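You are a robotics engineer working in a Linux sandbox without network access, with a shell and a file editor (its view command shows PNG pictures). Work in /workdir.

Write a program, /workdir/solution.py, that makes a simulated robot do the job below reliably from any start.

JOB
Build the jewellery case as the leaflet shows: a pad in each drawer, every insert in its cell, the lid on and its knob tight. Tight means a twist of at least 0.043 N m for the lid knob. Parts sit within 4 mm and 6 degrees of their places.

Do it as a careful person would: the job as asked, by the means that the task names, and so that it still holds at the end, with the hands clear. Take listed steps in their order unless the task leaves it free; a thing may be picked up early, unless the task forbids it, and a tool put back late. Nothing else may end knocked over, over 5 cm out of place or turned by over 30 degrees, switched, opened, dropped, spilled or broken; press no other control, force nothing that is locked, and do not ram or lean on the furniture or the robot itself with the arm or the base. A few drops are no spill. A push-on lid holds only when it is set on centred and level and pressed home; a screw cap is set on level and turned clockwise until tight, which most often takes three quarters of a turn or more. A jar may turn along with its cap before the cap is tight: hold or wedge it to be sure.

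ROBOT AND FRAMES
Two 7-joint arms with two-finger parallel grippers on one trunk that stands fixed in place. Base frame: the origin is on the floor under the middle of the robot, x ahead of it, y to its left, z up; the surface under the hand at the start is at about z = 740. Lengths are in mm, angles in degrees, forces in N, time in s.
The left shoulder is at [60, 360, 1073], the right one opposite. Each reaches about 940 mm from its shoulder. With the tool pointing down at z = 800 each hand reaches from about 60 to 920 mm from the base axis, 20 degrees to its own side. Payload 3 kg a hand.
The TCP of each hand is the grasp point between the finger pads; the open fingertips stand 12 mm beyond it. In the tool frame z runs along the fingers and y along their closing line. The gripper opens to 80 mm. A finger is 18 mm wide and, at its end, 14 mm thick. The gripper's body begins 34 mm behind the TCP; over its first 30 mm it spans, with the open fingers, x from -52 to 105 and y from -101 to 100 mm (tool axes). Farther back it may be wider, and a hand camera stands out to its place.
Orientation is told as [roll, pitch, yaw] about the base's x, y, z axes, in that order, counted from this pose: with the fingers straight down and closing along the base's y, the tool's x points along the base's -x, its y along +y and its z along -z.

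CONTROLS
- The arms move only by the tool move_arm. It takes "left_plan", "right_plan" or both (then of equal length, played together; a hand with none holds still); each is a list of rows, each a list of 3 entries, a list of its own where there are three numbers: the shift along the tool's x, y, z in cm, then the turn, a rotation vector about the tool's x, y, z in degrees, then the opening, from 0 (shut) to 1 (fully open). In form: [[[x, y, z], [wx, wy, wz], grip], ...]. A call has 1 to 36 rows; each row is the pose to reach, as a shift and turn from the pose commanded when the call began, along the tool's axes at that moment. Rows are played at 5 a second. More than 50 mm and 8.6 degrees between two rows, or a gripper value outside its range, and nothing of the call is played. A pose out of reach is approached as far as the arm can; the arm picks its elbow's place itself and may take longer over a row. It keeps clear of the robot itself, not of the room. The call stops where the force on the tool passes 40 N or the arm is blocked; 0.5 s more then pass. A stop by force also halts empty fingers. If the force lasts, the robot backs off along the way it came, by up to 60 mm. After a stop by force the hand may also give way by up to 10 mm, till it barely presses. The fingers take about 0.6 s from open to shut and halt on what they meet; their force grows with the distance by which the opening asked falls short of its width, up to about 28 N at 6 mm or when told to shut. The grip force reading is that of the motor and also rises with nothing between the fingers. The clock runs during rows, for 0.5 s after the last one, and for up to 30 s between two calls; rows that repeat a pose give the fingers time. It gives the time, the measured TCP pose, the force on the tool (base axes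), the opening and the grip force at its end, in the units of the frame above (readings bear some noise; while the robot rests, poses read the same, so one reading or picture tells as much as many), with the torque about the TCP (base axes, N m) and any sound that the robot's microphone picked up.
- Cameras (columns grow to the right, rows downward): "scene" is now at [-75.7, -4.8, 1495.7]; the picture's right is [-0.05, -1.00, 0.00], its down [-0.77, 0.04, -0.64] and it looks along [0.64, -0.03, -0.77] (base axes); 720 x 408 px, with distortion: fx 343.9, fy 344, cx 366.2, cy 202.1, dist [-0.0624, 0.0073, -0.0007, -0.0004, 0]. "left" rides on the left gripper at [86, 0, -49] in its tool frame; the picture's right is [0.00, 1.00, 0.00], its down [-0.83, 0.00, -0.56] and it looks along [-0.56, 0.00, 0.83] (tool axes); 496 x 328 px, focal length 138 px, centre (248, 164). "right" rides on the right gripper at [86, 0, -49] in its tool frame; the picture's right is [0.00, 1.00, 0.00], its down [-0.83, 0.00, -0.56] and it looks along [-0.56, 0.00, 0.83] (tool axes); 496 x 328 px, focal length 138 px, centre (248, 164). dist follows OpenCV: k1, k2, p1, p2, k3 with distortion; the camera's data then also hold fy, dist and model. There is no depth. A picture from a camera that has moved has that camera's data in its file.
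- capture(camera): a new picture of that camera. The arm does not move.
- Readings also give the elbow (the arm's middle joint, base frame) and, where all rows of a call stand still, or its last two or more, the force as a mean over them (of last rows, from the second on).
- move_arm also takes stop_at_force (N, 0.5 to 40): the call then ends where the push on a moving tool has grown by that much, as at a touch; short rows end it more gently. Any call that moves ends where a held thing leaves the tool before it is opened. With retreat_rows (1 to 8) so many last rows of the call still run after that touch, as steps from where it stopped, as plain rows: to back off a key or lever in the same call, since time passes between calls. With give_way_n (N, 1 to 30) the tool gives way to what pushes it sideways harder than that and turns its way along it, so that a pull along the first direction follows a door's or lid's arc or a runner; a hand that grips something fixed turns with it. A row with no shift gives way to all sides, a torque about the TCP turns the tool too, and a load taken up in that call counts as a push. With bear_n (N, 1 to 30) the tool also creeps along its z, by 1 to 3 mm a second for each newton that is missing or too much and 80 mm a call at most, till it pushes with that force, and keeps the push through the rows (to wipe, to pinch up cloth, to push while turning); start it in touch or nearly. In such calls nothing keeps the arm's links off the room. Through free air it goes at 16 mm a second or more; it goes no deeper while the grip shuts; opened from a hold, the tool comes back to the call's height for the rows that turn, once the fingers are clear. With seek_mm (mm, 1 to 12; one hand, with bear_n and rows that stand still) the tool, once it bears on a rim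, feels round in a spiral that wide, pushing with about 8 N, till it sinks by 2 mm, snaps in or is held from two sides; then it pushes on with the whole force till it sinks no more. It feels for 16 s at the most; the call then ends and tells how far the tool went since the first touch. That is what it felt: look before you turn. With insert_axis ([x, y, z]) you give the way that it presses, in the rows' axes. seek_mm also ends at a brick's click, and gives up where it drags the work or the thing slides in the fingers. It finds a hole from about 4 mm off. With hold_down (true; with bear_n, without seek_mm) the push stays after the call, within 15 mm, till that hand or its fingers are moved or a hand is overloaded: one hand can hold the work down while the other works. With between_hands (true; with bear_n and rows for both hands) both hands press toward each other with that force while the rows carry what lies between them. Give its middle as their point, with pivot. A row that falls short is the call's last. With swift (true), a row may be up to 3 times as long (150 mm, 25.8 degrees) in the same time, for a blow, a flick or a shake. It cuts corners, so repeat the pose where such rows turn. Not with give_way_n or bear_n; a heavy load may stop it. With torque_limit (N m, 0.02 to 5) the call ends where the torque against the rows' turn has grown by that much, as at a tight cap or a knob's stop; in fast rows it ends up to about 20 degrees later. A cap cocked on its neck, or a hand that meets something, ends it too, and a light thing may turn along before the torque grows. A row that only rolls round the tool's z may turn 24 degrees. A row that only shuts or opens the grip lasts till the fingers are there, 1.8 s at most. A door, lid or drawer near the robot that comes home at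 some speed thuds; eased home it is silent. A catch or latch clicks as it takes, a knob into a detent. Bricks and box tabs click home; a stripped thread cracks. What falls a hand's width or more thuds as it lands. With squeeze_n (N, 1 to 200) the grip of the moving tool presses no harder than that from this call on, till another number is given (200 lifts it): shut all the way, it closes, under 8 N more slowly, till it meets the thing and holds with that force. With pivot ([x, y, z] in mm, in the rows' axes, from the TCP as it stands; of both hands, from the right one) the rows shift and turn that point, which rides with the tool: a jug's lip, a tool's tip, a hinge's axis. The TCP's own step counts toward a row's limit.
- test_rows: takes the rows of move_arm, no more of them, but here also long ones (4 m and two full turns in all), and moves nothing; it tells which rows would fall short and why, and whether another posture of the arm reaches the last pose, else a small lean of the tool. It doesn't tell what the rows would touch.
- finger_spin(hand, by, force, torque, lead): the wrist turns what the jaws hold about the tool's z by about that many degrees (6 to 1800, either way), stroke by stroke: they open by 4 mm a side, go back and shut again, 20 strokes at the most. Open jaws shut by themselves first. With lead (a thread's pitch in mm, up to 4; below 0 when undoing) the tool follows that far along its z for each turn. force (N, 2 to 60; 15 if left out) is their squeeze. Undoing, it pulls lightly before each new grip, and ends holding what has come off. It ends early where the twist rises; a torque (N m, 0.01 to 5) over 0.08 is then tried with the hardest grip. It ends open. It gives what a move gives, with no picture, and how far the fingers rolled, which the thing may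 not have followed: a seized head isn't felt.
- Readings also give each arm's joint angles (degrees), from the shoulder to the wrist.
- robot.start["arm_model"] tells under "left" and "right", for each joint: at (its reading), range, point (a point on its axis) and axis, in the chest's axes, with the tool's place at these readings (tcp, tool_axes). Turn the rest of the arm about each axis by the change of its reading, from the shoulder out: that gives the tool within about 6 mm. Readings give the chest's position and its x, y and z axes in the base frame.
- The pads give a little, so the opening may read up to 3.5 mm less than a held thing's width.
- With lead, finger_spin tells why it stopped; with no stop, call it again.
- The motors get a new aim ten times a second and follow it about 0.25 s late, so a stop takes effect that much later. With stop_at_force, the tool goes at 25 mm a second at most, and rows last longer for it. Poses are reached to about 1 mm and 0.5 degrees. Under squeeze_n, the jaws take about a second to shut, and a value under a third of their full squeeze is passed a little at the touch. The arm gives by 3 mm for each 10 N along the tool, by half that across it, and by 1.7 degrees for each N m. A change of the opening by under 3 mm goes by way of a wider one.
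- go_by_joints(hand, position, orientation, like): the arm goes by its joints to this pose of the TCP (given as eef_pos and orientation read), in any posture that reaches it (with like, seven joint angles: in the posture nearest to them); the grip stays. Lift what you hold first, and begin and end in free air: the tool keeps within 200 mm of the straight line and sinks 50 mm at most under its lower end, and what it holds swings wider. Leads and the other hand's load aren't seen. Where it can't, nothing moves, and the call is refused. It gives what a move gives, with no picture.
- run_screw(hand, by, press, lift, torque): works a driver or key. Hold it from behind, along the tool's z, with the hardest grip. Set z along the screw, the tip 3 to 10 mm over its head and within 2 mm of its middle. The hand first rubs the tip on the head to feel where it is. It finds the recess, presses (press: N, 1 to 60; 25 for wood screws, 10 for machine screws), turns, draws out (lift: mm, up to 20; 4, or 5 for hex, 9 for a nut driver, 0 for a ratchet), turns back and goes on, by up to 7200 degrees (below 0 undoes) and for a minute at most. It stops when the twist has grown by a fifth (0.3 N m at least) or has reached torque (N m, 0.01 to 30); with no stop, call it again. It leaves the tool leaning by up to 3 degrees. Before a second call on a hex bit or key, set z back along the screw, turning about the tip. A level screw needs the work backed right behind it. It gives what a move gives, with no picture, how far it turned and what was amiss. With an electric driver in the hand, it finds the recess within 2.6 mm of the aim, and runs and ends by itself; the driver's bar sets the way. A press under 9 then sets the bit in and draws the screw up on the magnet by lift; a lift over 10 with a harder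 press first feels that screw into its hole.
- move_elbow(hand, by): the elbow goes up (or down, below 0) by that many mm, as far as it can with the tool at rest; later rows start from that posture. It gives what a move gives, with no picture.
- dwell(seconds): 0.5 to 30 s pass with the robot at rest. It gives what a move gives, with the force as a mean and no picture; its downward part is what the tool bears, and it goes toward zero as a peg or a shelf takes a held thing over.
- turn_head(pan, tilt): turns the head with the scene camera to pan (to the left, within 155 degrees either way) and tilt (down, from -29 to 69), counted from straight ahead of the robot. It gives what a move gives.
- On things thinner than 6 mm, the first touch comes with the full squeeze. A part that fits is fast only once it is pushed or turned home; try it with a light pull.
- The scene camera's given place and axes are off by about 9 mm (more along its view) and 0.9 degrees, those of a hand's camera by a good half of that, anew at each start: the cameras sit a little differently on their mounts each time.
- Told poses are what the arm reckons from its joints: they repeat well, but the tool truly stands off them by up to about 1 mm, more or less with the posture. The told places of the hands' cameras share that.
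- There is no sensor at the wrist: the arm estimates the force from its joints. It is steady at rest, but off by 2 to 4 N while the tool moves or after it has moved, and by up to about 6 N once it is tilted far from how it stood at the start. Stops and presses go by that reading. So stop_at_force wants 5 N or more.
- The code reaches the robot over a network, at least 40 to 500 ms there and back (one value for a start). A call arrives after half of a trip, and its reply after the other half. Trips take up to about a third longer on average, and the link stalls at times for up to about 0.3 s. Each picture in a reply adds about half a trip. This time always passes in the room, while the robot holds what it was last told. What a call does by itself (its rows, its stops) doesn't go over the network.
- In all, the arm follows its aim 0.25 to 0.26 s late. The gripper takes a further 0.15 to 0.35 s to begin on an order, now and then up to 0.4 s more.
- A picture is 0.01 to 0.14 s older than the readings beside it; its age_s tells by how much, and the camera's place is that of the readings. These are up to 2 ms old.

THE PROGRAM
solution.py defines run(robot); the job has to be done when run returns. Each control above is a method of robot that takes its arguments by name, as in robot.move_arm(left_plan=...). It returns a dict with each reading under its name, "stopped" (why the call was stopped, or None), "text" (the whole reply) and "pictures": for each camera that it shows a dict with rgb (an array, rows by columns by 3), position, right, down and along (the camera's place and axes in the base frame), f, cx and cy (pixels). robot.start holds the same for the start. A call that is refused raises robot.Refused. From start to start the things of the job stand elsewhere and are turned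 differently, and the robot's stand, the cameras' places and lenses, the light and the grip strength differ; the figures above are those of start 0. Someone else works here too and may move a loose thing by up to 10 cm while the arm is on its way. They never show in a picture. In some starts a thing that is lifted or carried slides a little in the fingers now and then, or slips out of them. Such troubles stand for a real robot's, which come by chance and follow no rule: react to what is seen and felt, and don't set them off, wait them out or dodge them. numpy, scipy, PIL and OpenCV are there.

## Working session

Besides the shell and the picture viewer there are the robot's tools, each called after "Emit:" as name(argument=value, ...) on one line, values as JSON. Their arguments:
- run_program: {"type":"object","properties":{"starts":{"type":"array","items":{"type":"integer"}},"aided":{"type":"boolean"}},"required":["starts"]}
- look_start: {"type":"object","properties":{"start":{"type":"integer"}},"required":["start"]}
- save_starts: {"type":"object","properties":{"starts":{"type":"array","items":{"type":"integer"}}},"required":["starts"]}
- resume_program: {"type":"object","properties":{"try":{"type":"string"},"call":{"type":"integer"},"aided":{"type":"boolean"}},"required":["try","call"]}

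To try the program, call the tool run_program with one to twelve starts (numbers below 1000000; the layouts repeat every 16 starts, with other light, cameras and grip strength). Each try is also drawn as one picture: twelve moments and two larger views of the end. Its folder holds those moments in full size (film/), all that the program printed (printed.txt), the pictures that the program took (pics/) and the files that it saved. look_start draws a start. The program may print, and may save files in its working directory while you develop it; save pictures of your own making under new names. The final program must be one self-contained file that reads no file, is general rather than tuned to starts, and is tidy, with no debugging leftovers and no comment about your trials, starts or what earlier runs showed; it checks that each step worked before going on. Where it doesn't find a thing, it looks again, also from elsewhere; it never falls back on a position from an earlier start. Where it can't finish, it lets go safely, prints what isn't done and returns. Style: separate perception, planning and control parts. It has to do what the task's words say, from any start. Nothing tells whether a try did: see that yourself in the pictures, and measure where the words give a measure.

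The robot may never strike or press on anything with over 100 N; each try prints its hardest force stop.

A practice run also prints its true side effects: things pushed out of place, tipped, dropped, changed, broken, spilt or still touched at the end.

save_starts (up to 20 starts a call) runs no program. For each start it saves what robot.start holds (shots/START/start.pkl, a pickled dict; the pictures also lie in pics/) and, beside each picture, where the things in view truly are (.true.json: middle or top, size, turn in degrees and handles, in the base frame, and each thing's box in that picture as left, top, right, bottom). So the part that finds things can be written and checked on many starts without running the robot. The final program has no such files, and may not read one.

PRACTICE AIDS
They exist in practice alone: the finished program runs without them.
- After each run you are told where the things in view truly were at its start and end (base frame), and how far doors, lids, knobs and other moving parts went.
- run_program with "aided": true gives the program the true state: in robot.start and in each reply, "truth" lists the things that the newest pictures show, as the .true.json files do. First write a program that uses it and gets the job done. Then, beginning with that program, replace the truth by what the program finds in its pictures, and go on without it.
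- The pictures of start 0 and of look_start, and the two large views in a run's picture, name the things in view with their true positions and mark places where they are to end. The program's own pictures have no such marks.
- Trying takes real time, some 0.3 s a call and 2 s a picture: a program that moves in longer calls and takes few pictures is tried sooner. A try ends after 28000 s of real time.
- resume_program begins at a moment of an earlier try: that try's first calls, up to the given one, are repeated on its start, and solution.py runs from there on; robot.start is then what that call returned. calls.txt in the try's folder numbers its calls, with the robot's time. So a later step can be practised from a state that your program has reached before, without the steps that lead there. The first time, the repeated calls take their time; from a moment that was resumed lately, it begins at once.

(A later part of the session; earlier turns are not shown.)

```bash
cd /workdir && cat src/10_geometry.py src/20_models.py
```

```text
"""Builds the jewellery case of the leaflet with two arms and their hand cameras.

The file has five parts: geometry, the models of the parts, perception (finding and measuring
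things in pictures), planning (grasps, free places, reach) and control (moves and the job's steps).
Lengths are in mm. A pose is a 4 x 4 matrix; a part's origin is the middle of its underside.
"""
import collections
import itertools

import cv2
import numpy as np
from scipy import ndimage
from scipy.spatial import ConvexHull
from scipy.spatial.transform import Rotation

# ======================================================================================== geometry

TOOL_DOWN = np.diag([-1.0, 1.0, -1.0, 1.0])
UP = np.array([0.0, 0.0, 1.0])


def make_pose(position=(0, 0, 0), rotation=np.eye(3)):
    pose = np.eye(4)
    pose[:3, :3], pose[:3, 3] = rotation, position
    return pose


def shift(x=0.0, y=0.0, z=0.0):
    return make_pose((x, y, z))


def turn(x=0.0, y=0.0, z=0.0):
    """The pose of a rotation vector in degrees."""
    return make_pose(rotation=Rotation.from_rotvec(np.radians([x, y, z])).as_matrix())


def standing(x, y, z, yaw):
    return shift(x, y, z) @ turn(z=yaw)


def inverse(pose):
    return make_pose(-pose[:3, :3].T @ pose[:3, 3], pose[:3, :3].T)


def apply(pose, points):
    return np.asarray(points, float) @ pose[:3, :3].T + pose[:3, 3]


def to_vector(pose):
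    """Shift (mm) and rotation vector (degrees) of a pose, as six numbers."""
    return np.r_[pose[:3, 3], np.degrees(Rotation.from_matrix(pose[:3, :3]).as_rotvec())]


def from_vector(vector):
    return shift(*vector[:3]) @ turn(*vector[3:])


def yaw_of(pose):
    return float(np.degrees(np.arctan2(pose[1, 0], pose[0, 0])))


def tilt_of(pose):
    return float(np.degrees(np.arccos(np.clip(pose[2, 2], -1, 1))))


def wrap(angle, period=360.0):
    return (angle + period / 2) % period - period / 2


def gap(a, b):
    """Distance (mm) and angle (degrees) between two poses."""
    step = to_vector(inverse(a) @ b)
    return float(np.linalg.norm(step[:3])), float(np.linalg.norm(step[3:]))


def between(a, b, share):
    return a @ from_vector(to_vector(inverse(a) @ b) * share)


def raised(pose, height):
    return shift(z=height) @ pose


class Solid:
    """A convex body of one colour."""

    def __init__(self, vertices, colour):
        self.vertices, self.colour = np.asarray(vertices, float), colour
        self.planes = np.unique(ConvexHull(self.vertices).equations.round(6), axis=0)

    def depths(self, origin, rays):
        """How far along each ray the body begins; infinite where the ray misses it."""
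        rate = rays @ self.planes[:, :3].T
        rate[np.abs(rate) < 1e-12] = 1e-12
        reach = -(self.planes[:, :3] @ origin + self.planes[:, 3]) / rate
        enter = np.where(rate < 0, reach, -np.inf).max(axis=1)
        leave = np.where(rate > 0, reach, np.inf).min(axis=1)
        return np.where((enter <= leave) & (enter > 0), enter, np.inf)


def span(extent):
    return (-extent / 2, extent / 2) if np.isscalar(extent) else extent


def box(x, y, z, colour):
    """A box; each extent is a pair of bounds or a width about zero."""
    return Solid(list(itertools.product(span(x), span(y), span(z))), colour)


def turned_body(profile, colour, sides=24):
    """A body of revolution about z from (radius, z) pairs."""
    angles = np.linspace(0, 2 * np.pi, sides, endpoint=False)
    return Solid([(r * np.cos(a), r * np.sin(a), z) for r, z in profile for a in angles], colour)


def frame(outer, inner, z, colour):
    """Four walls between an outer and an inner rectangle."""
    (ox, oy), (ix, iy) = outer, inner
    return ([box(ox, sorted((s * iy / 2, s * oy / 2)), z, colour) for s in (-1, 1)]
            + [box(sorted((s * ix / 2, s * ox / 2)), iy, z, colour) for s in (-1, 1)])



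def tool_pose(position, yaw, pitch=0.0):
    """The tool pointing down and turned by yaw; a positive pitch lifts the camera's side."""
    return make_pose(position) @ turn(z=yaw) @ turn(y=pitch) @ TOOL_DOWN


def tool_yaw(pose):
    axes = pose @ TOOL_DOWN
    return float(np.degrees(np.arctan2(axes[1, 0] - axes[0, 1], axes[0, 0] + axes[1, 1])))

# ========================================================================================== models

TABLE_Z = 740.0
TIP = 12.0              # the fingertips stand this far beyond the TCP
FULL_OPENING = 80.0


class Shape:
    """A kind of part: its solids, its main colour and the turns about z that leave it the same."""

    def __init__(self, name, solids, colour=None, symmetry=(0, 180)):
        self.name, self.solids, self.colour, self.symmetry = name, solids, colour, symmetry
        self.vertices = np.concatenate([solid.vertices for solid in solids])
        self.size = np.ptp(self.vertices, axis=0)
        self.height = self.size[2]
        self.radius = np.linalg.norm(self.vertices[:, :2], axis=1).max()


class Thing:
    """A shape at a pose. A thing with a host (a drawer, the case, a hand) rides with it."""

    def __init__(self, shape, pose, host=None):
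        self.shape, self.host, self.seat = shape, host, pose

    @property
    def pose(self):
        return self.seat if self.host is None else self.host.pose @ self.seat

    @pose.setter
    def pose(self, pose):
        self.seat = pose if self.host is None else inverse(self.host.pose) @ pose

    @property
    def position(self):
        return self.pose[:3, 3]

    def ride(self, host):
        pose = self.pose
        self.host = host
        self.pose = pose

    def rides(self, other):
        return self.host is not None and (self.host is other or self.host.rides(other))


CASE_SIZE = np.array([167.8, 109.8, 68.6])
TRAY_SIZE = CASE_SIZE[:2] - 12.0
TRAY_FLOOR, SLOT_X, SLOT_WIDTH = 38.6, 26.5, 4.0
BAY_FLOOR, BAY_PITCH = 3.0, 55.0
DRAWER_SIZE, DRAWER_FLOOR = np.array([50.4, 105.8, 28.8]), 2.0
LID_TOP, STUD_TOP, LID_SKIRT = 12.6, 21.5, 8.0


def case_shape():
    length, width, height = CASE_SIZE
    x, y, lining = length / 2 - 3, width / 2 - 3, (TRAY_FLOOR, height - 0.9)
    solids = frame((length, width), (2 * x, 2 * y), (0, height), "red") + [box(2 * x, 2 * y, (0, TRAY_FLOOR), "cream")]
    near, far = SLOT_X - SLOT_WIDTH / 2, SLOT_X + SLOT_WIDTH / 2
    for side in (-1, 1):
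        for piece in ((-x, -far), (-near, near), (far, x)):
            solids.append(box(piece, sorted((side * y, side * (y - 3))), lining, "cream"))
        for piece in ((3 - y, -SLOT_WIDTH / 2), (SLOT_WIDTH / 2, y - 3)):
            solids.append(box(sorted((side * x, side * (x - 3))), piece, lining, "cream"))
    return Shape("case", solids, "red", (0,))


def drawer_shape():
    width, length, height = DRAWER_SIZE
    inner = (width - 3.5, length - 3.5)
    solids = frame((width, length), inner, (0, height), "red") + [box(*inner, (0, DRAWER_FLOOR), "grey")]
    solids += frame(inner, (inner[0] - 0.4, inner[1] - 0.4), (DRAWER_FLOOR, 16), "grey")
    for profile in ([(3, 0), (3, 6.8)], [(5.5, 6.8), (5.5, 10.7)]):
        handle = turned_body(profile, "wood", 16).vertices
        solids.append(Solid(apply(shift(0, -length / 2, 14.7) @ turn(x=90), handle), "wood"))
    return Shape("drawer", solids, "red", (0,))


def lid_shape():
    solids = frame((174, 117), (153.4, 96.4), (LID_TOP - 3, LID_TOP), "red")
    solids += frame((174, 117), (169, 112), (0, LID_TOP - 3), "red")
    solids += [turned_body([(7.6, 12.4), (7.6, 13.0)], "wood"),
               turned_body([(2.5, 13.0), (2.5, STUD_TOP - 2), (0.7, STUD_TOP)], "wood", 12)]
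    return Shape("lid", solids, "red")


def knob_shape():
    solids = [turned_body([(6.9, 0), (6.9, 10.9)], "wood"),
              turned_body([(10.6, 10.9), (11.6, 11.9), (11.6, 21.9), (10.6, 22.9)], "wood")]
    return Shape("knob", solids, "wood", (0, 90, 180, 270))


def roll_shape():
    arc = [(7.25 * np.cos(a), 12.2 + 4.5 * np.sin(a)) for a in np.linspace(0, np.pi, 9)]
    section = [(-7.25, 0), (7.25, 0)] + arc
    return Shape("ring roll", [Solid([(x, y, z) for x in span(48.1) for y, z in section], "dark")], "dark")


def pillow_shape():
    size, radius = np.array([48.6, 46.3, 25.8]), 7.3
    angles = np.linspace(0, np.pi / 2, 4)
    corner = np.array([(np.cos(e) * np.cos(a), np.cos(e) * np.sin(a), np.sin(e)) for e in angles for a in angles])
    vertices = np.concatenate([(size / 2 - radius + radius * corner) * signs
                               for signs in itertools.product((-1, 1), repeat=3)])
    return Shape("watch pillow", [Solid(np.unique(vertices.round(4), axis=0) + (0, 0, size[2] / 2), "pillow")], "pillow")


def hand_shape(opening):
    """The fingers and the gripper's body, a little larger than they are, in the tool frame."""
    outline = [(11, -2, 15), (11, 16, 15), (13, -2, -10), (13, 20, -10), (14, -2, -40), (14, 30, -40)]
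    fingers = [Solid([(sign * x, side * (opening / 2 + y), z) for sign in (-1, 1) for x, y, z in outline], "hand")
               for side in (-1, 1)]
    return Shape("hand", fingers + [box((-52, 24), 210, (-100, -31), "hand")])


CASE, DRAWER, LID, KNOB = case_shape(), drawer_shape(), lid_shape(), knob_shape()
ROLL, PILLOW = roll_shape(), pillow_shape()
PAD = Shape("drawer pad", [box(45.0, 100.4, (0, 15.7), "dark")], "dark")
STUD_PAD = Shape("stud pad", [box(47.9, 45.7, (0, 15.8), "blue")], "blue")
LONG_DIVIDER = Shape("long divider", [box(160.0, 2.4, (0, 28), "wood")], "wood")
SHORT_DIVIDER = Shape("short divider", [box(102.3, 2.4, (0, 28), "wood")], "wood")
RACK = Shape("rack", [box(84.4, 94.7, (0, 15), "wood")], "wood", (0,))
RACK_SEATS = [(LONG_DIVIDER, shift(0, 32, 5)), (SHORT_DIVIDER, shift(0, 0, 5)), (SHORT_DIVIDER, shift(0, -32, 5))]
FULL_RACK = Shape("full rack", RACK.solids + [Solid(apply(seat, shape.vertices), "wood") for shape, seat in RACK_SEATS],
                  "wood", (0,))
```

```bash
cd /workdir && cat src/30_vision.py src/35_find.py
```

```text
# ====================================================================================== perception


def soft(value, low, high):
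    return np.clip((value - low) / (high - low), 0, 1)


def sample(image, points):
    """Bilinear samples of an image at an (n, m, 2) array of pixel positions."""
    points = points.astype(np.float32)
    return cv2.remap(image, points[..., 0], points[..., 1], cv2.INTER_LINEAR,
                     borderMode=cv2.BORDER_REPLICATE)


def told_pose(picture):
    axes = np.array([picture["right"], picture["down"], picture["along"]], float).T
    return make_pose(picture["position"], Rotation.from_matrix(axes).as_matrix())


class Camera:
    """A hand's camera: how it sits on the tool and how it renders the table."""

    def __init__(self, picture, tool):
        self.told_mount = inverse(tool) @ told_pose(picture)
        self.mount = self.told_mount
        self.table_colour = None


class View:
    """A picture with its camera, balanced so that the table is neutral and of brightness one."""

    def __init__(self, picture, camera, tool, opening):
        rgb = np.asarray(picture["rgb"], np.float32)[..., :3]
        self.camera, self.f = camera, float(picture["f"])
        self.centre = np.array([picture["cx"], picture["cy"]], float) - 0.5
        self.tool = make_pose(tool[:3, 3], (told_pose(picture) @ inverse(camera.told_mount))[:3, :3])
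        self.hand, self.beside_hand = [Thing(hand_shape(opening), self.tool)], None
        self.height, self.width = rgb.shape[:2]
        self.image = (rgb / self._table_colour(rgb)).astype(np.float32)
        smooth = cv2.GaussianBlur(self.image, (0, 0), 0.6)
        self.gradients = [cv2.Scharr(smooth, cv2.CV_32F, *d, scale=1 / 32) for d in ((1, 0), (0, 1))]
        red, green, blue = np.moveaxis(smooth, 2, 0)
        self.brightness = smooth.mean(axis=2)
        redness = (red - green) / (red + green + 0.08)
        warmth = (green - blue) / (green + blue + 0.08)
        self.colours = {
            "red": soft(redness, 0.10, 0.24) * soft(-warmth, -0.08, -0.02),
            "wood": soft((red - blue) / (red + blue + 0.08), 0.10, 0.20) * soft(warmth, 0.02, 0.07),
            "blue": soft((blue - red) / (blue + red + 0.08), 0.18, 0.32),
            "dark": soft(-smooth.max(axis=2), -0.45, -0.28) * soft(-np.abs(redness), -0.25, -0.13)
            * soft((red - blue) / (blue + red + 0.08), -0.3, -0.15),
        }

    @property
    def pose(self):
        return self.tool @ self.camera.mount

    def _table_colour(self, rgb):
        """The most common light colour of the pixels that look at the table."""
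        rows, columns = np.mgrid[0:int(self.height * 0.7):3, 0:self.width:3]
        pixels = rgb[rows, columns].reshape(-1, 3) + 1.0
        if self.camera.table_colour is None:
            x, y, _ = self.on_plane(np.c_[columns.ravel(), rows.ravel()], TABLE_Z).T
            self.camera.table_colour = np.median(pixels[(x > 450) & (x < 800) & (np.abs(y) < 350)], axis=0)
        ratio = np.log(pixels / self.camera.table_colour)
        alike = (np.ptp(ratio, axis=1) < 0.1) & (np.abs(ratio[:, 1]) < 0.6)
        return np.median(pixels[alike], axis=0) if alike.sum() > 200 else self.camera.table_colour

    def project(self, points):
        local = apply(inverse(self.pose), points)
        return local[..., :2] / np.maximum(local[..., 2:], 1.0) * self.f + self.centre

    def depth(self, points):
        return apply(inverse(self.pose), points)[..., 2]

    def rays(self, pixels):
        flat = (np.asarray(pixels, float) - self.centre) / self.f
        return np.concatenate([flat, np.ones_like(flat[..., :1])], axis=-1) @ self.pose[:3, :3].T

    def on_plane(self, pixels, z):
        rays = self.rays(pixels)
        return self.pose[:3, 3] + rays * (z - self.pose[2, 3]) / np.minimum(rays[..., 2:], -1e-3)

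    def holds(self, pixels, margin=0.0):
        return ((pixels >= margin) & (pixels <= np.array([self.width, self.height]) - 1 - margin)).all(axis=-1)

    def layer(self, colour):
        """How much each pixel has that colour. A pillow has the table's hue and only stands out as lighter."""
        if colour != "pillow":
            return self.colours[colour]
        plain = 1 - np.max(list(self.colours.values()), axis=0)
        around = cv2.GaussianBlur(self.brightness * plain, (0, 0), 16) / (cv2.GaussianBlur(plain, (0, 0), 16) + 1e-3)
        neutral = soft(-np.abs(self.image[..., 2] - self.image[..., 0]) / (self.brightness + 0.05), -0.2, -0.1)
        lighter = soft(self.brightness / (around + 0.01), 0.85, 1.3)
        return (plain * neutral * (lighter - 0.33) + 0.33).astype(np.float32)

    def unhidden(self, things=()):
        """One where neither the hand nor any of the things covers the picture."""
        if self.beside_hand is None:
            rows, columns = np.mgrid[0:self.height:4, 0:self.width:4] + 1.5
            free = np.isinf(self.first_hits(np.c_[columns.ravel(), rows.ravel()], self.hand)[0])
            self.beside_hand = cv2.resize(free.reshape(rows.shape).astype(np.float32), (self.width, self.height))
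        mask = self.beside_hand.copy()
        for thing in things:
            corners = apply(thing.pose, thing.shape.vertices)
            if self.depth(corners).min() > 5:
                outline = cv2.convexHull(np.rint(self.project(corners)).astype(np.int32))
                cv2.polylines(cv2.fillConvexPoly(mask, outline, 0), [outline], True, 0, 3)
        return mask

    def first_hits(self, pixels, things):
        """Depth and colour of the nearest modelled solid at each pixel."""
        rays = self.rays(pixels)
        nearest, colour = np.full(len(pixels), np.inf), np.full(len(pixels), "table", dtype="U6")
        for thing in things:
            to_thing = inverse(thing.pose)
            origin, local_rays = apply(to_thing, self.pose[:3, 3]), rays @ to_thing[:3, :3].T
            for solid in thing.shape.solids:
                corners = apply(thing.pose, solid.vertices)
                depth, outline = self.depth(corners), self.project(corners)
                if depth.max() < 5:
                    continue
                near = np.arange(len(pixels))
                if depth.min() > 5:
                    near = near[((pixels >= outline.min(axis=0)) & (pixels <= outline.max(axis=0))).all(axis=1)]
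                if len(near):
                    found = solid.depths(origin, local_rays[near])
                    closer = found < nearest[near]
                    nearest[near[closer]], colour[near[closer]] = found[closer], solid.colour
        return nearest, colour


class Edges:
    """Points on the visible outlines of a thing's model, and where the picture shows them."""

    def __init__(self, view, thing, others=(), spacing=3.0):
        self.view, self.thing = view, thing
        found = [self._outline(index, solid, spacing) for index, solid in enumerate(thing.shape.solids)]
        found = [part for part in found if part is not None] or [np.zeros((0, 9))]
        table = np.concatenate(found)
        pixels = view.project(apply(thing.pose, table[:, :3]))
        inside = view.holds(pixels, 4)
        table, pixels = table[inside], pixels[inside]
        scene = [thing] + [other for other in list(others) + view.hand if other is not thing]
        steps = np.array([-0.05, 0.05, -1.8, 1.8])[:, None, None]
        depths, colours = view.first_hits((pixels + steps * table[:, 3:5]).reshape(-1, 2), scene)
        depths, colours = depths.reshape(4, -1), colours.reshape(4, -1)
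        own_depth = view.depth(apply(thing.pose, table[:, :3]))
        own_colour = np.array([solid.colour for solid in thing.shape.solids])[table[:, 5].astype(int)]
        keep = ((depths[0] > own_depth - 1.0) & (colours[0] == own_colour) & (colours[1] != own_colour)
                & (depths[1] > own_depth - 1.0) & (colours != "hand").all(axis=0)
                & (colours[2] == colours[0]) & (colours[3] == colours[1]))
        self.points, self.normals, self.source = table[keep, :3], table[keep, 3:5], table[keep, 5:]
        self.inner, self.outer = colours[0][keep], colours[1][keep]
        self.seen, self.weights = pixels[keep], np.zeros(keep.sum())

    def _outline(self, index, solid, spacing):
        """Rows of: point in the thing's frame, outward normal in the picture, solid, two vertices, share."""
        view = self.view
        corners = apply(self.thing.pose, solid.vertices)
        depth = view.depth(corners)
        if depth.min() < 5 or solid.colour == "hand":
            return None
        flat = view.project(corners)
        first = cv2.convexHull(flat.astype(np.float32), returnPoints=False).ravel()
        second = np.roll(first, -1)
        along = flat[second] - flat[first]
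        length = np.linalg.norm(along, axis=1) + 1e-9
        ends = np.cumsum(length)
        marks = np.arange(spacing / 2, min(ends[-1], 4000), spacing)
        side = np.searchsorted(ends, marks)
        along = along / length[:, None]
        to_end = ends[side] - marks
        sharp = (along * np.roll(along, -1, axis=0)).sum(axis=1) < 0.8
        clear = ~((sharp[side] & (to_end < 1.2)) | (np.roll(sharp, 1)[side] & (length[side] - to_end < 1.2)))
        side, share = side[clear], 1 - to_end[clear] / length[side[clear]]
        a, b = first[side], second[side]
        share = share * depth[a] / (share * depth[a] + (1 - share) * depth[b])
        points = solid.vertices[a] + share[:, None] * (solid.vertices[b] - solid.vertices[a])
        return np.c_[points, along[side, 1], -along[side, 0], np.full(len(a), index), a, b, share]

    def search(self, reach):
        """Looks across each outline point for the nearest edge that has the right colours."""
        view, normals = self.view, self.normals
        if not len(normals):
            return self
        pixels = view.project(apply(self.thing.pose, self.points))
        offsets = np.arange(-np.ceil(reach) - 2, np.ceil(reach) + 2.1, 0.5)
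        line = pixels[:, None] + offsets[None, :, None] * normals[:, None]
        sideways = np.c_[-normals[:, 1], normals[:, 0]][:, None]
        slope = sum(sample(view.gradients[k], line + t * sideways) * normals[:, k, None, None]
                    for k in (0, 1) for t in (-0.8, 0.8)) / 2
        strength = np.linalg.norm(slope, axis=2)
        agreement = np.zeros_like(strength)
        for name, colour in view.colours.items():
            profile = sample(colour, line)
            drop = np.roll(profile, 3, axis=1) - np.roll(profile, -4, axis=1)
            rise = np.roll(profile, -3, axis=1) - np.roll(profile, 4, axis=1)
            agreement = np.maximum(agreement, np.where((self.inner == name)[:, None], drop, 0))
            agreement = np.maximum(agreement, np.where((self.outer == name)[:, None], rise, 0))
        plain = ~np.isin(self.inner, list(view.colours)) & ~np.isin(self.outer, list(view.colours))
        agreement[plain] = np.where(self.inner[plain, None] == "pillow", 0.6 + 0.4 * (slope[plain].sum(axis=2) < 0), 0.3)
        peak = (strength >= np.roll(strength, 1, axis=1)) & (strength > np.roll(strength, -1, axis=1))
        usable = peak & (np.abs(offsets) <= reach) & view.holds(line, 1.5)
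        quality = usable * soft(agreement, 0.15, 0.6) * soft(strength, 0.015, 0.12)
        best = (quality * np.exp(-0.5 * (offsets / reach) ** 2)).argmax(axis=1).clip(2, len(offsets) - 3)
        rows = np.arange(len(best))
        near = np.stack([strength[rows, best + k] for k in range(-2, 3)], axis=1)
        curve = near @ np.array([2, -1, -2, -1, 2]) / 7
        fine = np.clip(-(near @ np.arange(-2, 3) / 10) / np.minimum(curve, -1e-6), -1, 1) * 0.5
        self.seen = pixels + (offsets[best] + fine)[:, None] * normals
        self.weights = quality[rows, best]
        return self

    def residuals(self):
        """Distances in pixels from the model's outline to the edges found."""
        return ((self.seen - self.view.project(apply(self.thing.pose, self.points))) * self.normals).sum(axis=1)

    def jacobians(self):
        """How the outline moves with the thing and with the camera, each in its own frame."""
        to_camera = inverse(self.view.pose) @ self.thing.pose
        local = apply(to_camera, self.points)
        rate = np.c_[self.normals, -(self.normals * local[:, :2]).sum(axis=1) / local[:, 2]]
        rate *= self.view.f / local[:, 2:]
        own = rate @ to_camera[:3, :3]
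        return (np.c_[own, np.radians(np.cross(self.points, own))],
                -np.c_[rate, np.radians(np.cross(local, rate))])

    def support(self, tolerance=0.9):
        """The share of the outline points that have an edge close by."""
        return float(((np.abs(self.residuals()) < tolerance) & (self.weights > 0.1)).mean()) if len(self.points) else 0.0


def robust_weights(edges, scale):
    return edges.weights / (1 + (edges.residuals() / scale) ** 2) ** 2


def fit_pose(thing, views, freedom, others=(), reaches=(6, 4, 2.5, 1.5)):
    """Moves a thing's pose till its outline lies on the edges in the views.

    freedom gives the spread allowed in each of its six coordinates. Returns the share of the
    outline that the pictures confirm."""
    start, prior = thing.pose.copy(), 1 / np.maximum(freedom, 1e-3) ** 2
    for reach in reaches:
        sets = [Edges(view, thing, others).search(reach) for view in views]
        for scale in (reach, reach / 2, reach / 3):
            normal, pull = np.diag(prior), -prior * to_vector(inverse(start) @ thing.pose)
            for edges in sets:
                rate, weights = edges.jacobians()[0], robust_weights(edges, scale)
                normal = normal + (rate.T * weights) @ rate
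                pull = pull + (rate.T * weights) @ edges.residuals()
            thing.pose = thing.pose @ from_vector(np.linalg.solve(normal, pull))
    count = sum(len(edges.points) for edges in sets)
    return sum(edges.support() * len(edges.points) for edges in sets) / count if count >= 8 else 0.0



class Grid:
    """Square cells over a patch of the table; rows run along x, columns along y."""

    def __init__(self, low, high, cell=2.5):
        self.low, self.cell = np.asarray(low, float), cell
        self.x, self.y = np.meshgrid(np.arange(low[0], high[0], cell), np.arange(low[1], high[1], cell), indexing="ij")

    def cells(self, points):
        index = np.rint((np.asarray(points)[..., :2] - self.low) / self.cell).astype(int)
        return index[..., 0].clip(0, self.x.shape[0] - 1), index[..., 1].clip(0, self.x.shape[1] - 1)

    def paint(self, image, points, value=1):
        """Fills the convex hull of the points."""
        hull = cv2.convexHull(np.rint((points[:, 1::-1] - self.low[::-1]) / self.cell * 16).astype(np.int32))
        return cv2.fillConvexPoly(image, hull, value, shift=4)

    def overhead(self, views, height, layer, hidden_by=()):
        """The mean of a layer of the views on the level at that height, and how well each cell is seen."""
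        points = np.dstack([self.x, self.y, np.full_like(self.x, TABLE_Z + height)])
        total, weight = 0.0, 1e-6
        for view in views:
            pixels, rays = view.project(points), points - view.pose[:3, 3]
            steepness = (rays[..., 2] ** 2 / (rays ** 2).sum(axis=2)) ** 2
            seen = steepness * view.holds(pixels, 2) * sample(view.unhidden(hidden_by), pixels)
            total, weight = total + seen * sample(layer(view), pixels), weight + seen
        return (total / weight).astype(np.float32), weight


WHOLE_TABLE = Grid((250, -850), (1050, 750))


def stencil(shape, yaw, cell):
    """A kernel that gives the mean over a shape's coloured top less the mean over a band around it."""
    half = (np.ceil(shape.radius / cell) + 7) * cell
    grid = Grid((-half, -half), (half + cell / 2, half + cell / 2), cell)
    top = np.zeros(grid.x.shape, np.uint8)
    for solid in shape.solids:
        if solid.colour == shape.colour:
            grid.paint(top, apply(turn(z=yaw), solid.vertices))
    distance = ndimage.distance_transform_edt(top == 0) * cell
    band = (distance > 3) & (distance <= 12)
    return (top / top.sum() - band / band.sum()).astype(np.float32)


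def candidates(shape, views, grid, allowed, count, hidden_by):
    """The poses on the table at which the views' colours look most like the shape, with their scores."""
    height = max(solid.vertices[:, 2].max() for solid in shape.solids if solid.colour == shape.colour)
    picture, weight = grid.overhead(views, height - 5, lambda view: view.layer(shape.colour), hidden_by)
    period = 360 if shape is FULL_RACK else 360 // max(len(shape.symmetry), 2)
    yaws = np.arange(0, period, min(12, 500 / shape.radius))
    scores = np.array([cv2.filter2D(picture, -1, stencil(shape, yaw, grid.cell)) for yaw in yaws])
    best = scores.max(axis=0) * (weight > 0.03) * allowed
    peaks = np.argwhere((best == ndimage.maximum_filter(best, 9)) & (best > 0.08))
    peaks = sorted(map(tuple, peaks), key=lambda cell: -best[cell])[:count]
    return [(best[cell], standing(grid.x[cell], grid.y[cell], TABLE_Z, yaws[scores[:, cell[0], cell[1]].argmax()]))
            for cell in peaks]


def best_views(thing, views, count):
    """The views that show a thing whole and from nearest."""
    middle = thing.position + (0, 0, thing.shape.height / 2)
    around = middle + 0.7 * thing.shape.radius * np.array([(0, 0, 0), (1, 0, 0), (-1, 0, 0), (0, 1, 0), (0, -1, 0)])

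    def worth(view):
        pixels = view.project(around)
        shown = (view.holds(pixels, 2) * sample(view.unhidden(), pixels[None])[0]).mean()
        return (shown - 0.5) / np.linalg.norm(view.pose[:3, 3] - middle)

    return sorted([view for view in views if worth(view) > 0], key=worth, reverse=True)[:count]


def footprint(thing):
    """The smallest rectangle round a thing, seen from above."""
    return cv2.minAreaRect(apply(thing.pose, thing.shape.vertices)[:, :2].astype(np.float32))


def overlap(a, b):
    """The share of the smaller thing's footprint that the other one covers."""
    first, second = footprint(a), footprint(b)
    _, common = cv2.rotatedRectangleIntersection(first, second)
    if common is None:
        return 0.0
    return cv2.contourArea(cv2.convexHull(common)) / min(np.prod(first[1]), np.prod(second[1]))


def glimpses(thing, views, spots, layer):
    """For each view that shows the spots on a thing's +y or -y side: the layer there and how squarely it looks."""
    found = []
    for view in views:
        pixels = view.project(apply(thing.pose, spots))
        if view.holds(pixels, 2).all() and sample(view.unhidden(), pixels[None]).min() > 0.9:
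            middle = np.mean(spots, axis=0)
            eye = apply(inverse(thing.pose), view.pose[:3, 3]) - middle
            found.append((layer(view, pixels[None]), np.sign(middle[1]) * eye[1] / np.linalg.norm(eye)))
    return np.array(found).reshape(-1, 2).T


def face_drawer(drawer, views):
    """Turns a drawer's model round if the views show the brass knob at its other end."""
    brass = []
    for side in (-1, 1):
        head = [(x, side * (DRAWER_SIZE[1] / 2 + 8), 16) for x in (-2, 0, 2)]
        values, facing = glimpses(drawer, views, head, lambda view, at: sample(view.colours["wood"], at).mean())
        brass.append(np.average(np.r_[values, 0.15], weights=np.r_[soft(facing, -0.3, 0.1), 0.1]))
    if brass[1] > brass[0]:
        drawer.pose = drawer.pose @ turn(z=180)


def face_case(case, views):
    """Turns the case's model so that its front is where the views show the shade of the bays. True if that is plain."""
    def shade(view, at):
        bays, wall = np.median(sample(view.image[..., 0], at).reshape(2, -1), axis=1)
        return np.log((wall + 0.02) / (bays + 0.02))

    shades = []
    for side in (-1, 1):
        spots = [(bay * BAY_PITCH + x, side * CASE_SIZE[1] / 2, z) for z in (26, 47) for bay in (-1, 0, 1) for x in (-14, 0, 14)]
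        values, facing = glimpses(case, views, spots, shade)
        shades.append(np.average(np.r_[values, 0.33], weights=np.r_[soft(facing, 0.2, 0.5), 0.05]))
    if shades[1] > shades[0]:
        case.pose = case.pose @ turn(z=180)
    return abs(shades[0] - shades[1]) > 0.18


ON_TABLE = np.array([30, 30, 0, 0, 0, 30.0])


def fit_standing(thing, views, others, reaches=(4, 2.5, 1.5)):
    """Fits a thing on the table; one that is nearly square is tried in quarter turns too. Returns the support."""
    start, trials = thing.pose, []
    for quarter in {FULL_RACK: (0, 90, 180, 270), PILLOW: (0, 90), STUD_PAD: (0, 90)}.get(thing.shape, (0,)):
        thing.pose = start @ turn(z=quarter)
        support = fit_pose(thing, views, ON_TABLE, others, reaches)
        closeness = sum(robust_weights(Edges(view, thing, others).search(2), 1.5).sum() for view in views)
        trials.append((closeness, support, thing.pose))
    _, support, thing.pose = max(trials, key=lambda trial: trial[0])
    return support


def find(wanted, views, grid, allowed=True, known=(), least=0.1):
    """Finds things of the wanted shapes (one for each entry) that stand on the table beside the known ones."""
    found, known = [], list(known)
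    for shape in sorted(set(wanted), key=lambda shape: -shape.size.prod()):
        tall = [thing for thing in known + found if thing.shape is CASE or thing.position[2] > TABLE_Z + 30]
        in_the_way = [thing for thing in known + found if thing.host is None]
        rated = []
        for score, pose in candidates(shape, views, grid, allowed, 2 * wanted.count(shape) + 5, tall):
            thing = Thing(shape, pose)
            chosen = best_views(thing, views, 4)
            if chosen and all(overlap(thing, other) < 0.3 for other in in_the_way):
                rated.append((score * fit_standing(thing, chosen, tall), thing))
        for quality, thing in sorted(rated, key=lambda pair: -pair[0]):
            missing = wanted.count(shape) - sum(other.shape is shape for other in found)
            if missing and quality > least and all(overlap(thing, other) < 0.2 for other in in_the_way + found):
                if shape is DRAWER:
                    face_drawer(thing, views)
                found.append(thing)
    return found


def calibrate(things, views, reaches):
    """Adjusts the cameras' mounts and the things' places together till all the views agree."""
    cameras = list(dict.fromkeys(view.camera for view in views))
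    first_camera = 3 * len(things)
    spread = np.r_[np.tile([30.0, 30, 30], len(things)), np.tile([6, 6, 10, 0.6, 0.6, 0.6], len(cameras))]
    tall = [thing for thing in things if thing.shape.height > 25]
    for reach in reaches:
        sets = [(index, Edges(view, thing, tall).search(reach))
                for index, thing in enumerate(things) for view in best_views(thing, views, 7)]
        for scale in (reach, reach / 2, reach / 3):
            offsets = [to_vector(inverse(camera.told_mount) @ camera.mount) for camera in cameras]
            normal, pull = np.diag(1 / spread ** 2), -np.concatenate([np.zeros(first_camera)] + offsets) / spread ** 2
            for index, edges in sets:
                with_thing, with_camera = edges.jacobians()
                rate, weights = np.c_[with_thing[:, [0, 1, 5]], with_camera], robust_weights(edges, scale)
                columns = np.r_[3 * index + np.arange(3), first_camera + 6 * cameras.index(edges.view.camera) + np.arange(6)]
                normal[np.ix_(columns, columns)] += (rate.T * weights) @ rate
                pull[columns] += (rate.T * weights) @ edges.residuals()
            step = np.linalg.solve(normal, pull)
            for thing, (x, y, yaw) in zip(things, step[:first_camera].reshape(-1, 3)):
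                thing.pose = thing.pose @ standing(x, y, 0, yaw)
            for camera, change in zip(cameras, step[first_camera:].reshape(-1, 6)):
                camera.mount = camera.mount @ from_vector(change)
    return np.average([edges.support() for _, edges in sets], weights=[len(edges.points) for _, edges in sets])


def largest_patch(mask):
    labels, count = ndimage.label(mask)
    return labels == 1 + np.argmax(np.bincount(labels.ravel())[1:]) if count else mask


class Ground:
    """The table without the parts: where it is bare, and how high the carton and the leaflet stand on it."""

    CARTON_HEIGHT, LEAFLET_SLOPE = 76.0, 1.8

    def __init__(self, views, things):
        grid = WHOLE_TABLE

        def tinted(view):
            red, _, blue = np.moveaxis(cv2.GaussianBlur(view.image, (0, 0), 1.2) + 0.02, 2, 0)
            return np.maximum(soft(np.abs(np.log(blue / red)), 0.03, 0.09), soft(-view.brightness, -0.45, -0.3))

        tint, weight = grid.overhead(views, 0, tinted, things)
        wood, _ = grid.overhead(views, 0, lambda view: view.colours["wood"], things)
        foreign = ndimage.grey_closing((tint > 0.5) & (weight > 0.01), 5)
        covered = np.zeros(grid.x.shape, np.uint8)
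        for thing in things:
            grid.paint(covered, apply(thing.pose, thing.shape.vertices))
        seen = (weight > 0.01) | ndimage.binary_dilation(covered, iterations=16)
        carton = largest_patch(ndimage.binary_opening(wood > 0.5, iterations=8))
        carton = ndimage.binary_dilation(carton, iterations=2)
        places = np.array([thing.position for thing in things])
        behind = (grid.x > np.median(places[:, 0])) & (grid.y > places[:, 1].min()) & (grid.y < places[:, 1].max())
        card = largest_patch(ndimage.binary_opening(foreign & behind & ~carton, iterations=3))
        if card.any():
            card = grid.paint(np.zeros_like(covered), np.c_[grid.x[card], grid.y[card]]) > 0
            card = ndimage.maximum_filter(card, (7, 21))
        ramp = np.minimum(np.cumsum(card, axis=0) * grid.cell * self.LEAFLET_SLOPE, 310) * card
        self.heights = (TABLE_Z + np.maximum(ramp, carton * self.CARTON_HEIGHT)).astype(np.float32)
        off_table = ndimage.grey_opening(foreign, 13) | card | carton
        self.bare = ndimage.binary_fill_holes(largest_patch(seen & ~off_table)) & ~card & ~carton
        self.room = ndimage.distance_transform_edt(np.pad(self.bare, 1))[1:-1, 1:-1] * grid.cell

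    def room_at(self, points):
        """How far points are from the end of the bare table."""
        return self.room[WHOLE_TABLE.cells(points)]
```

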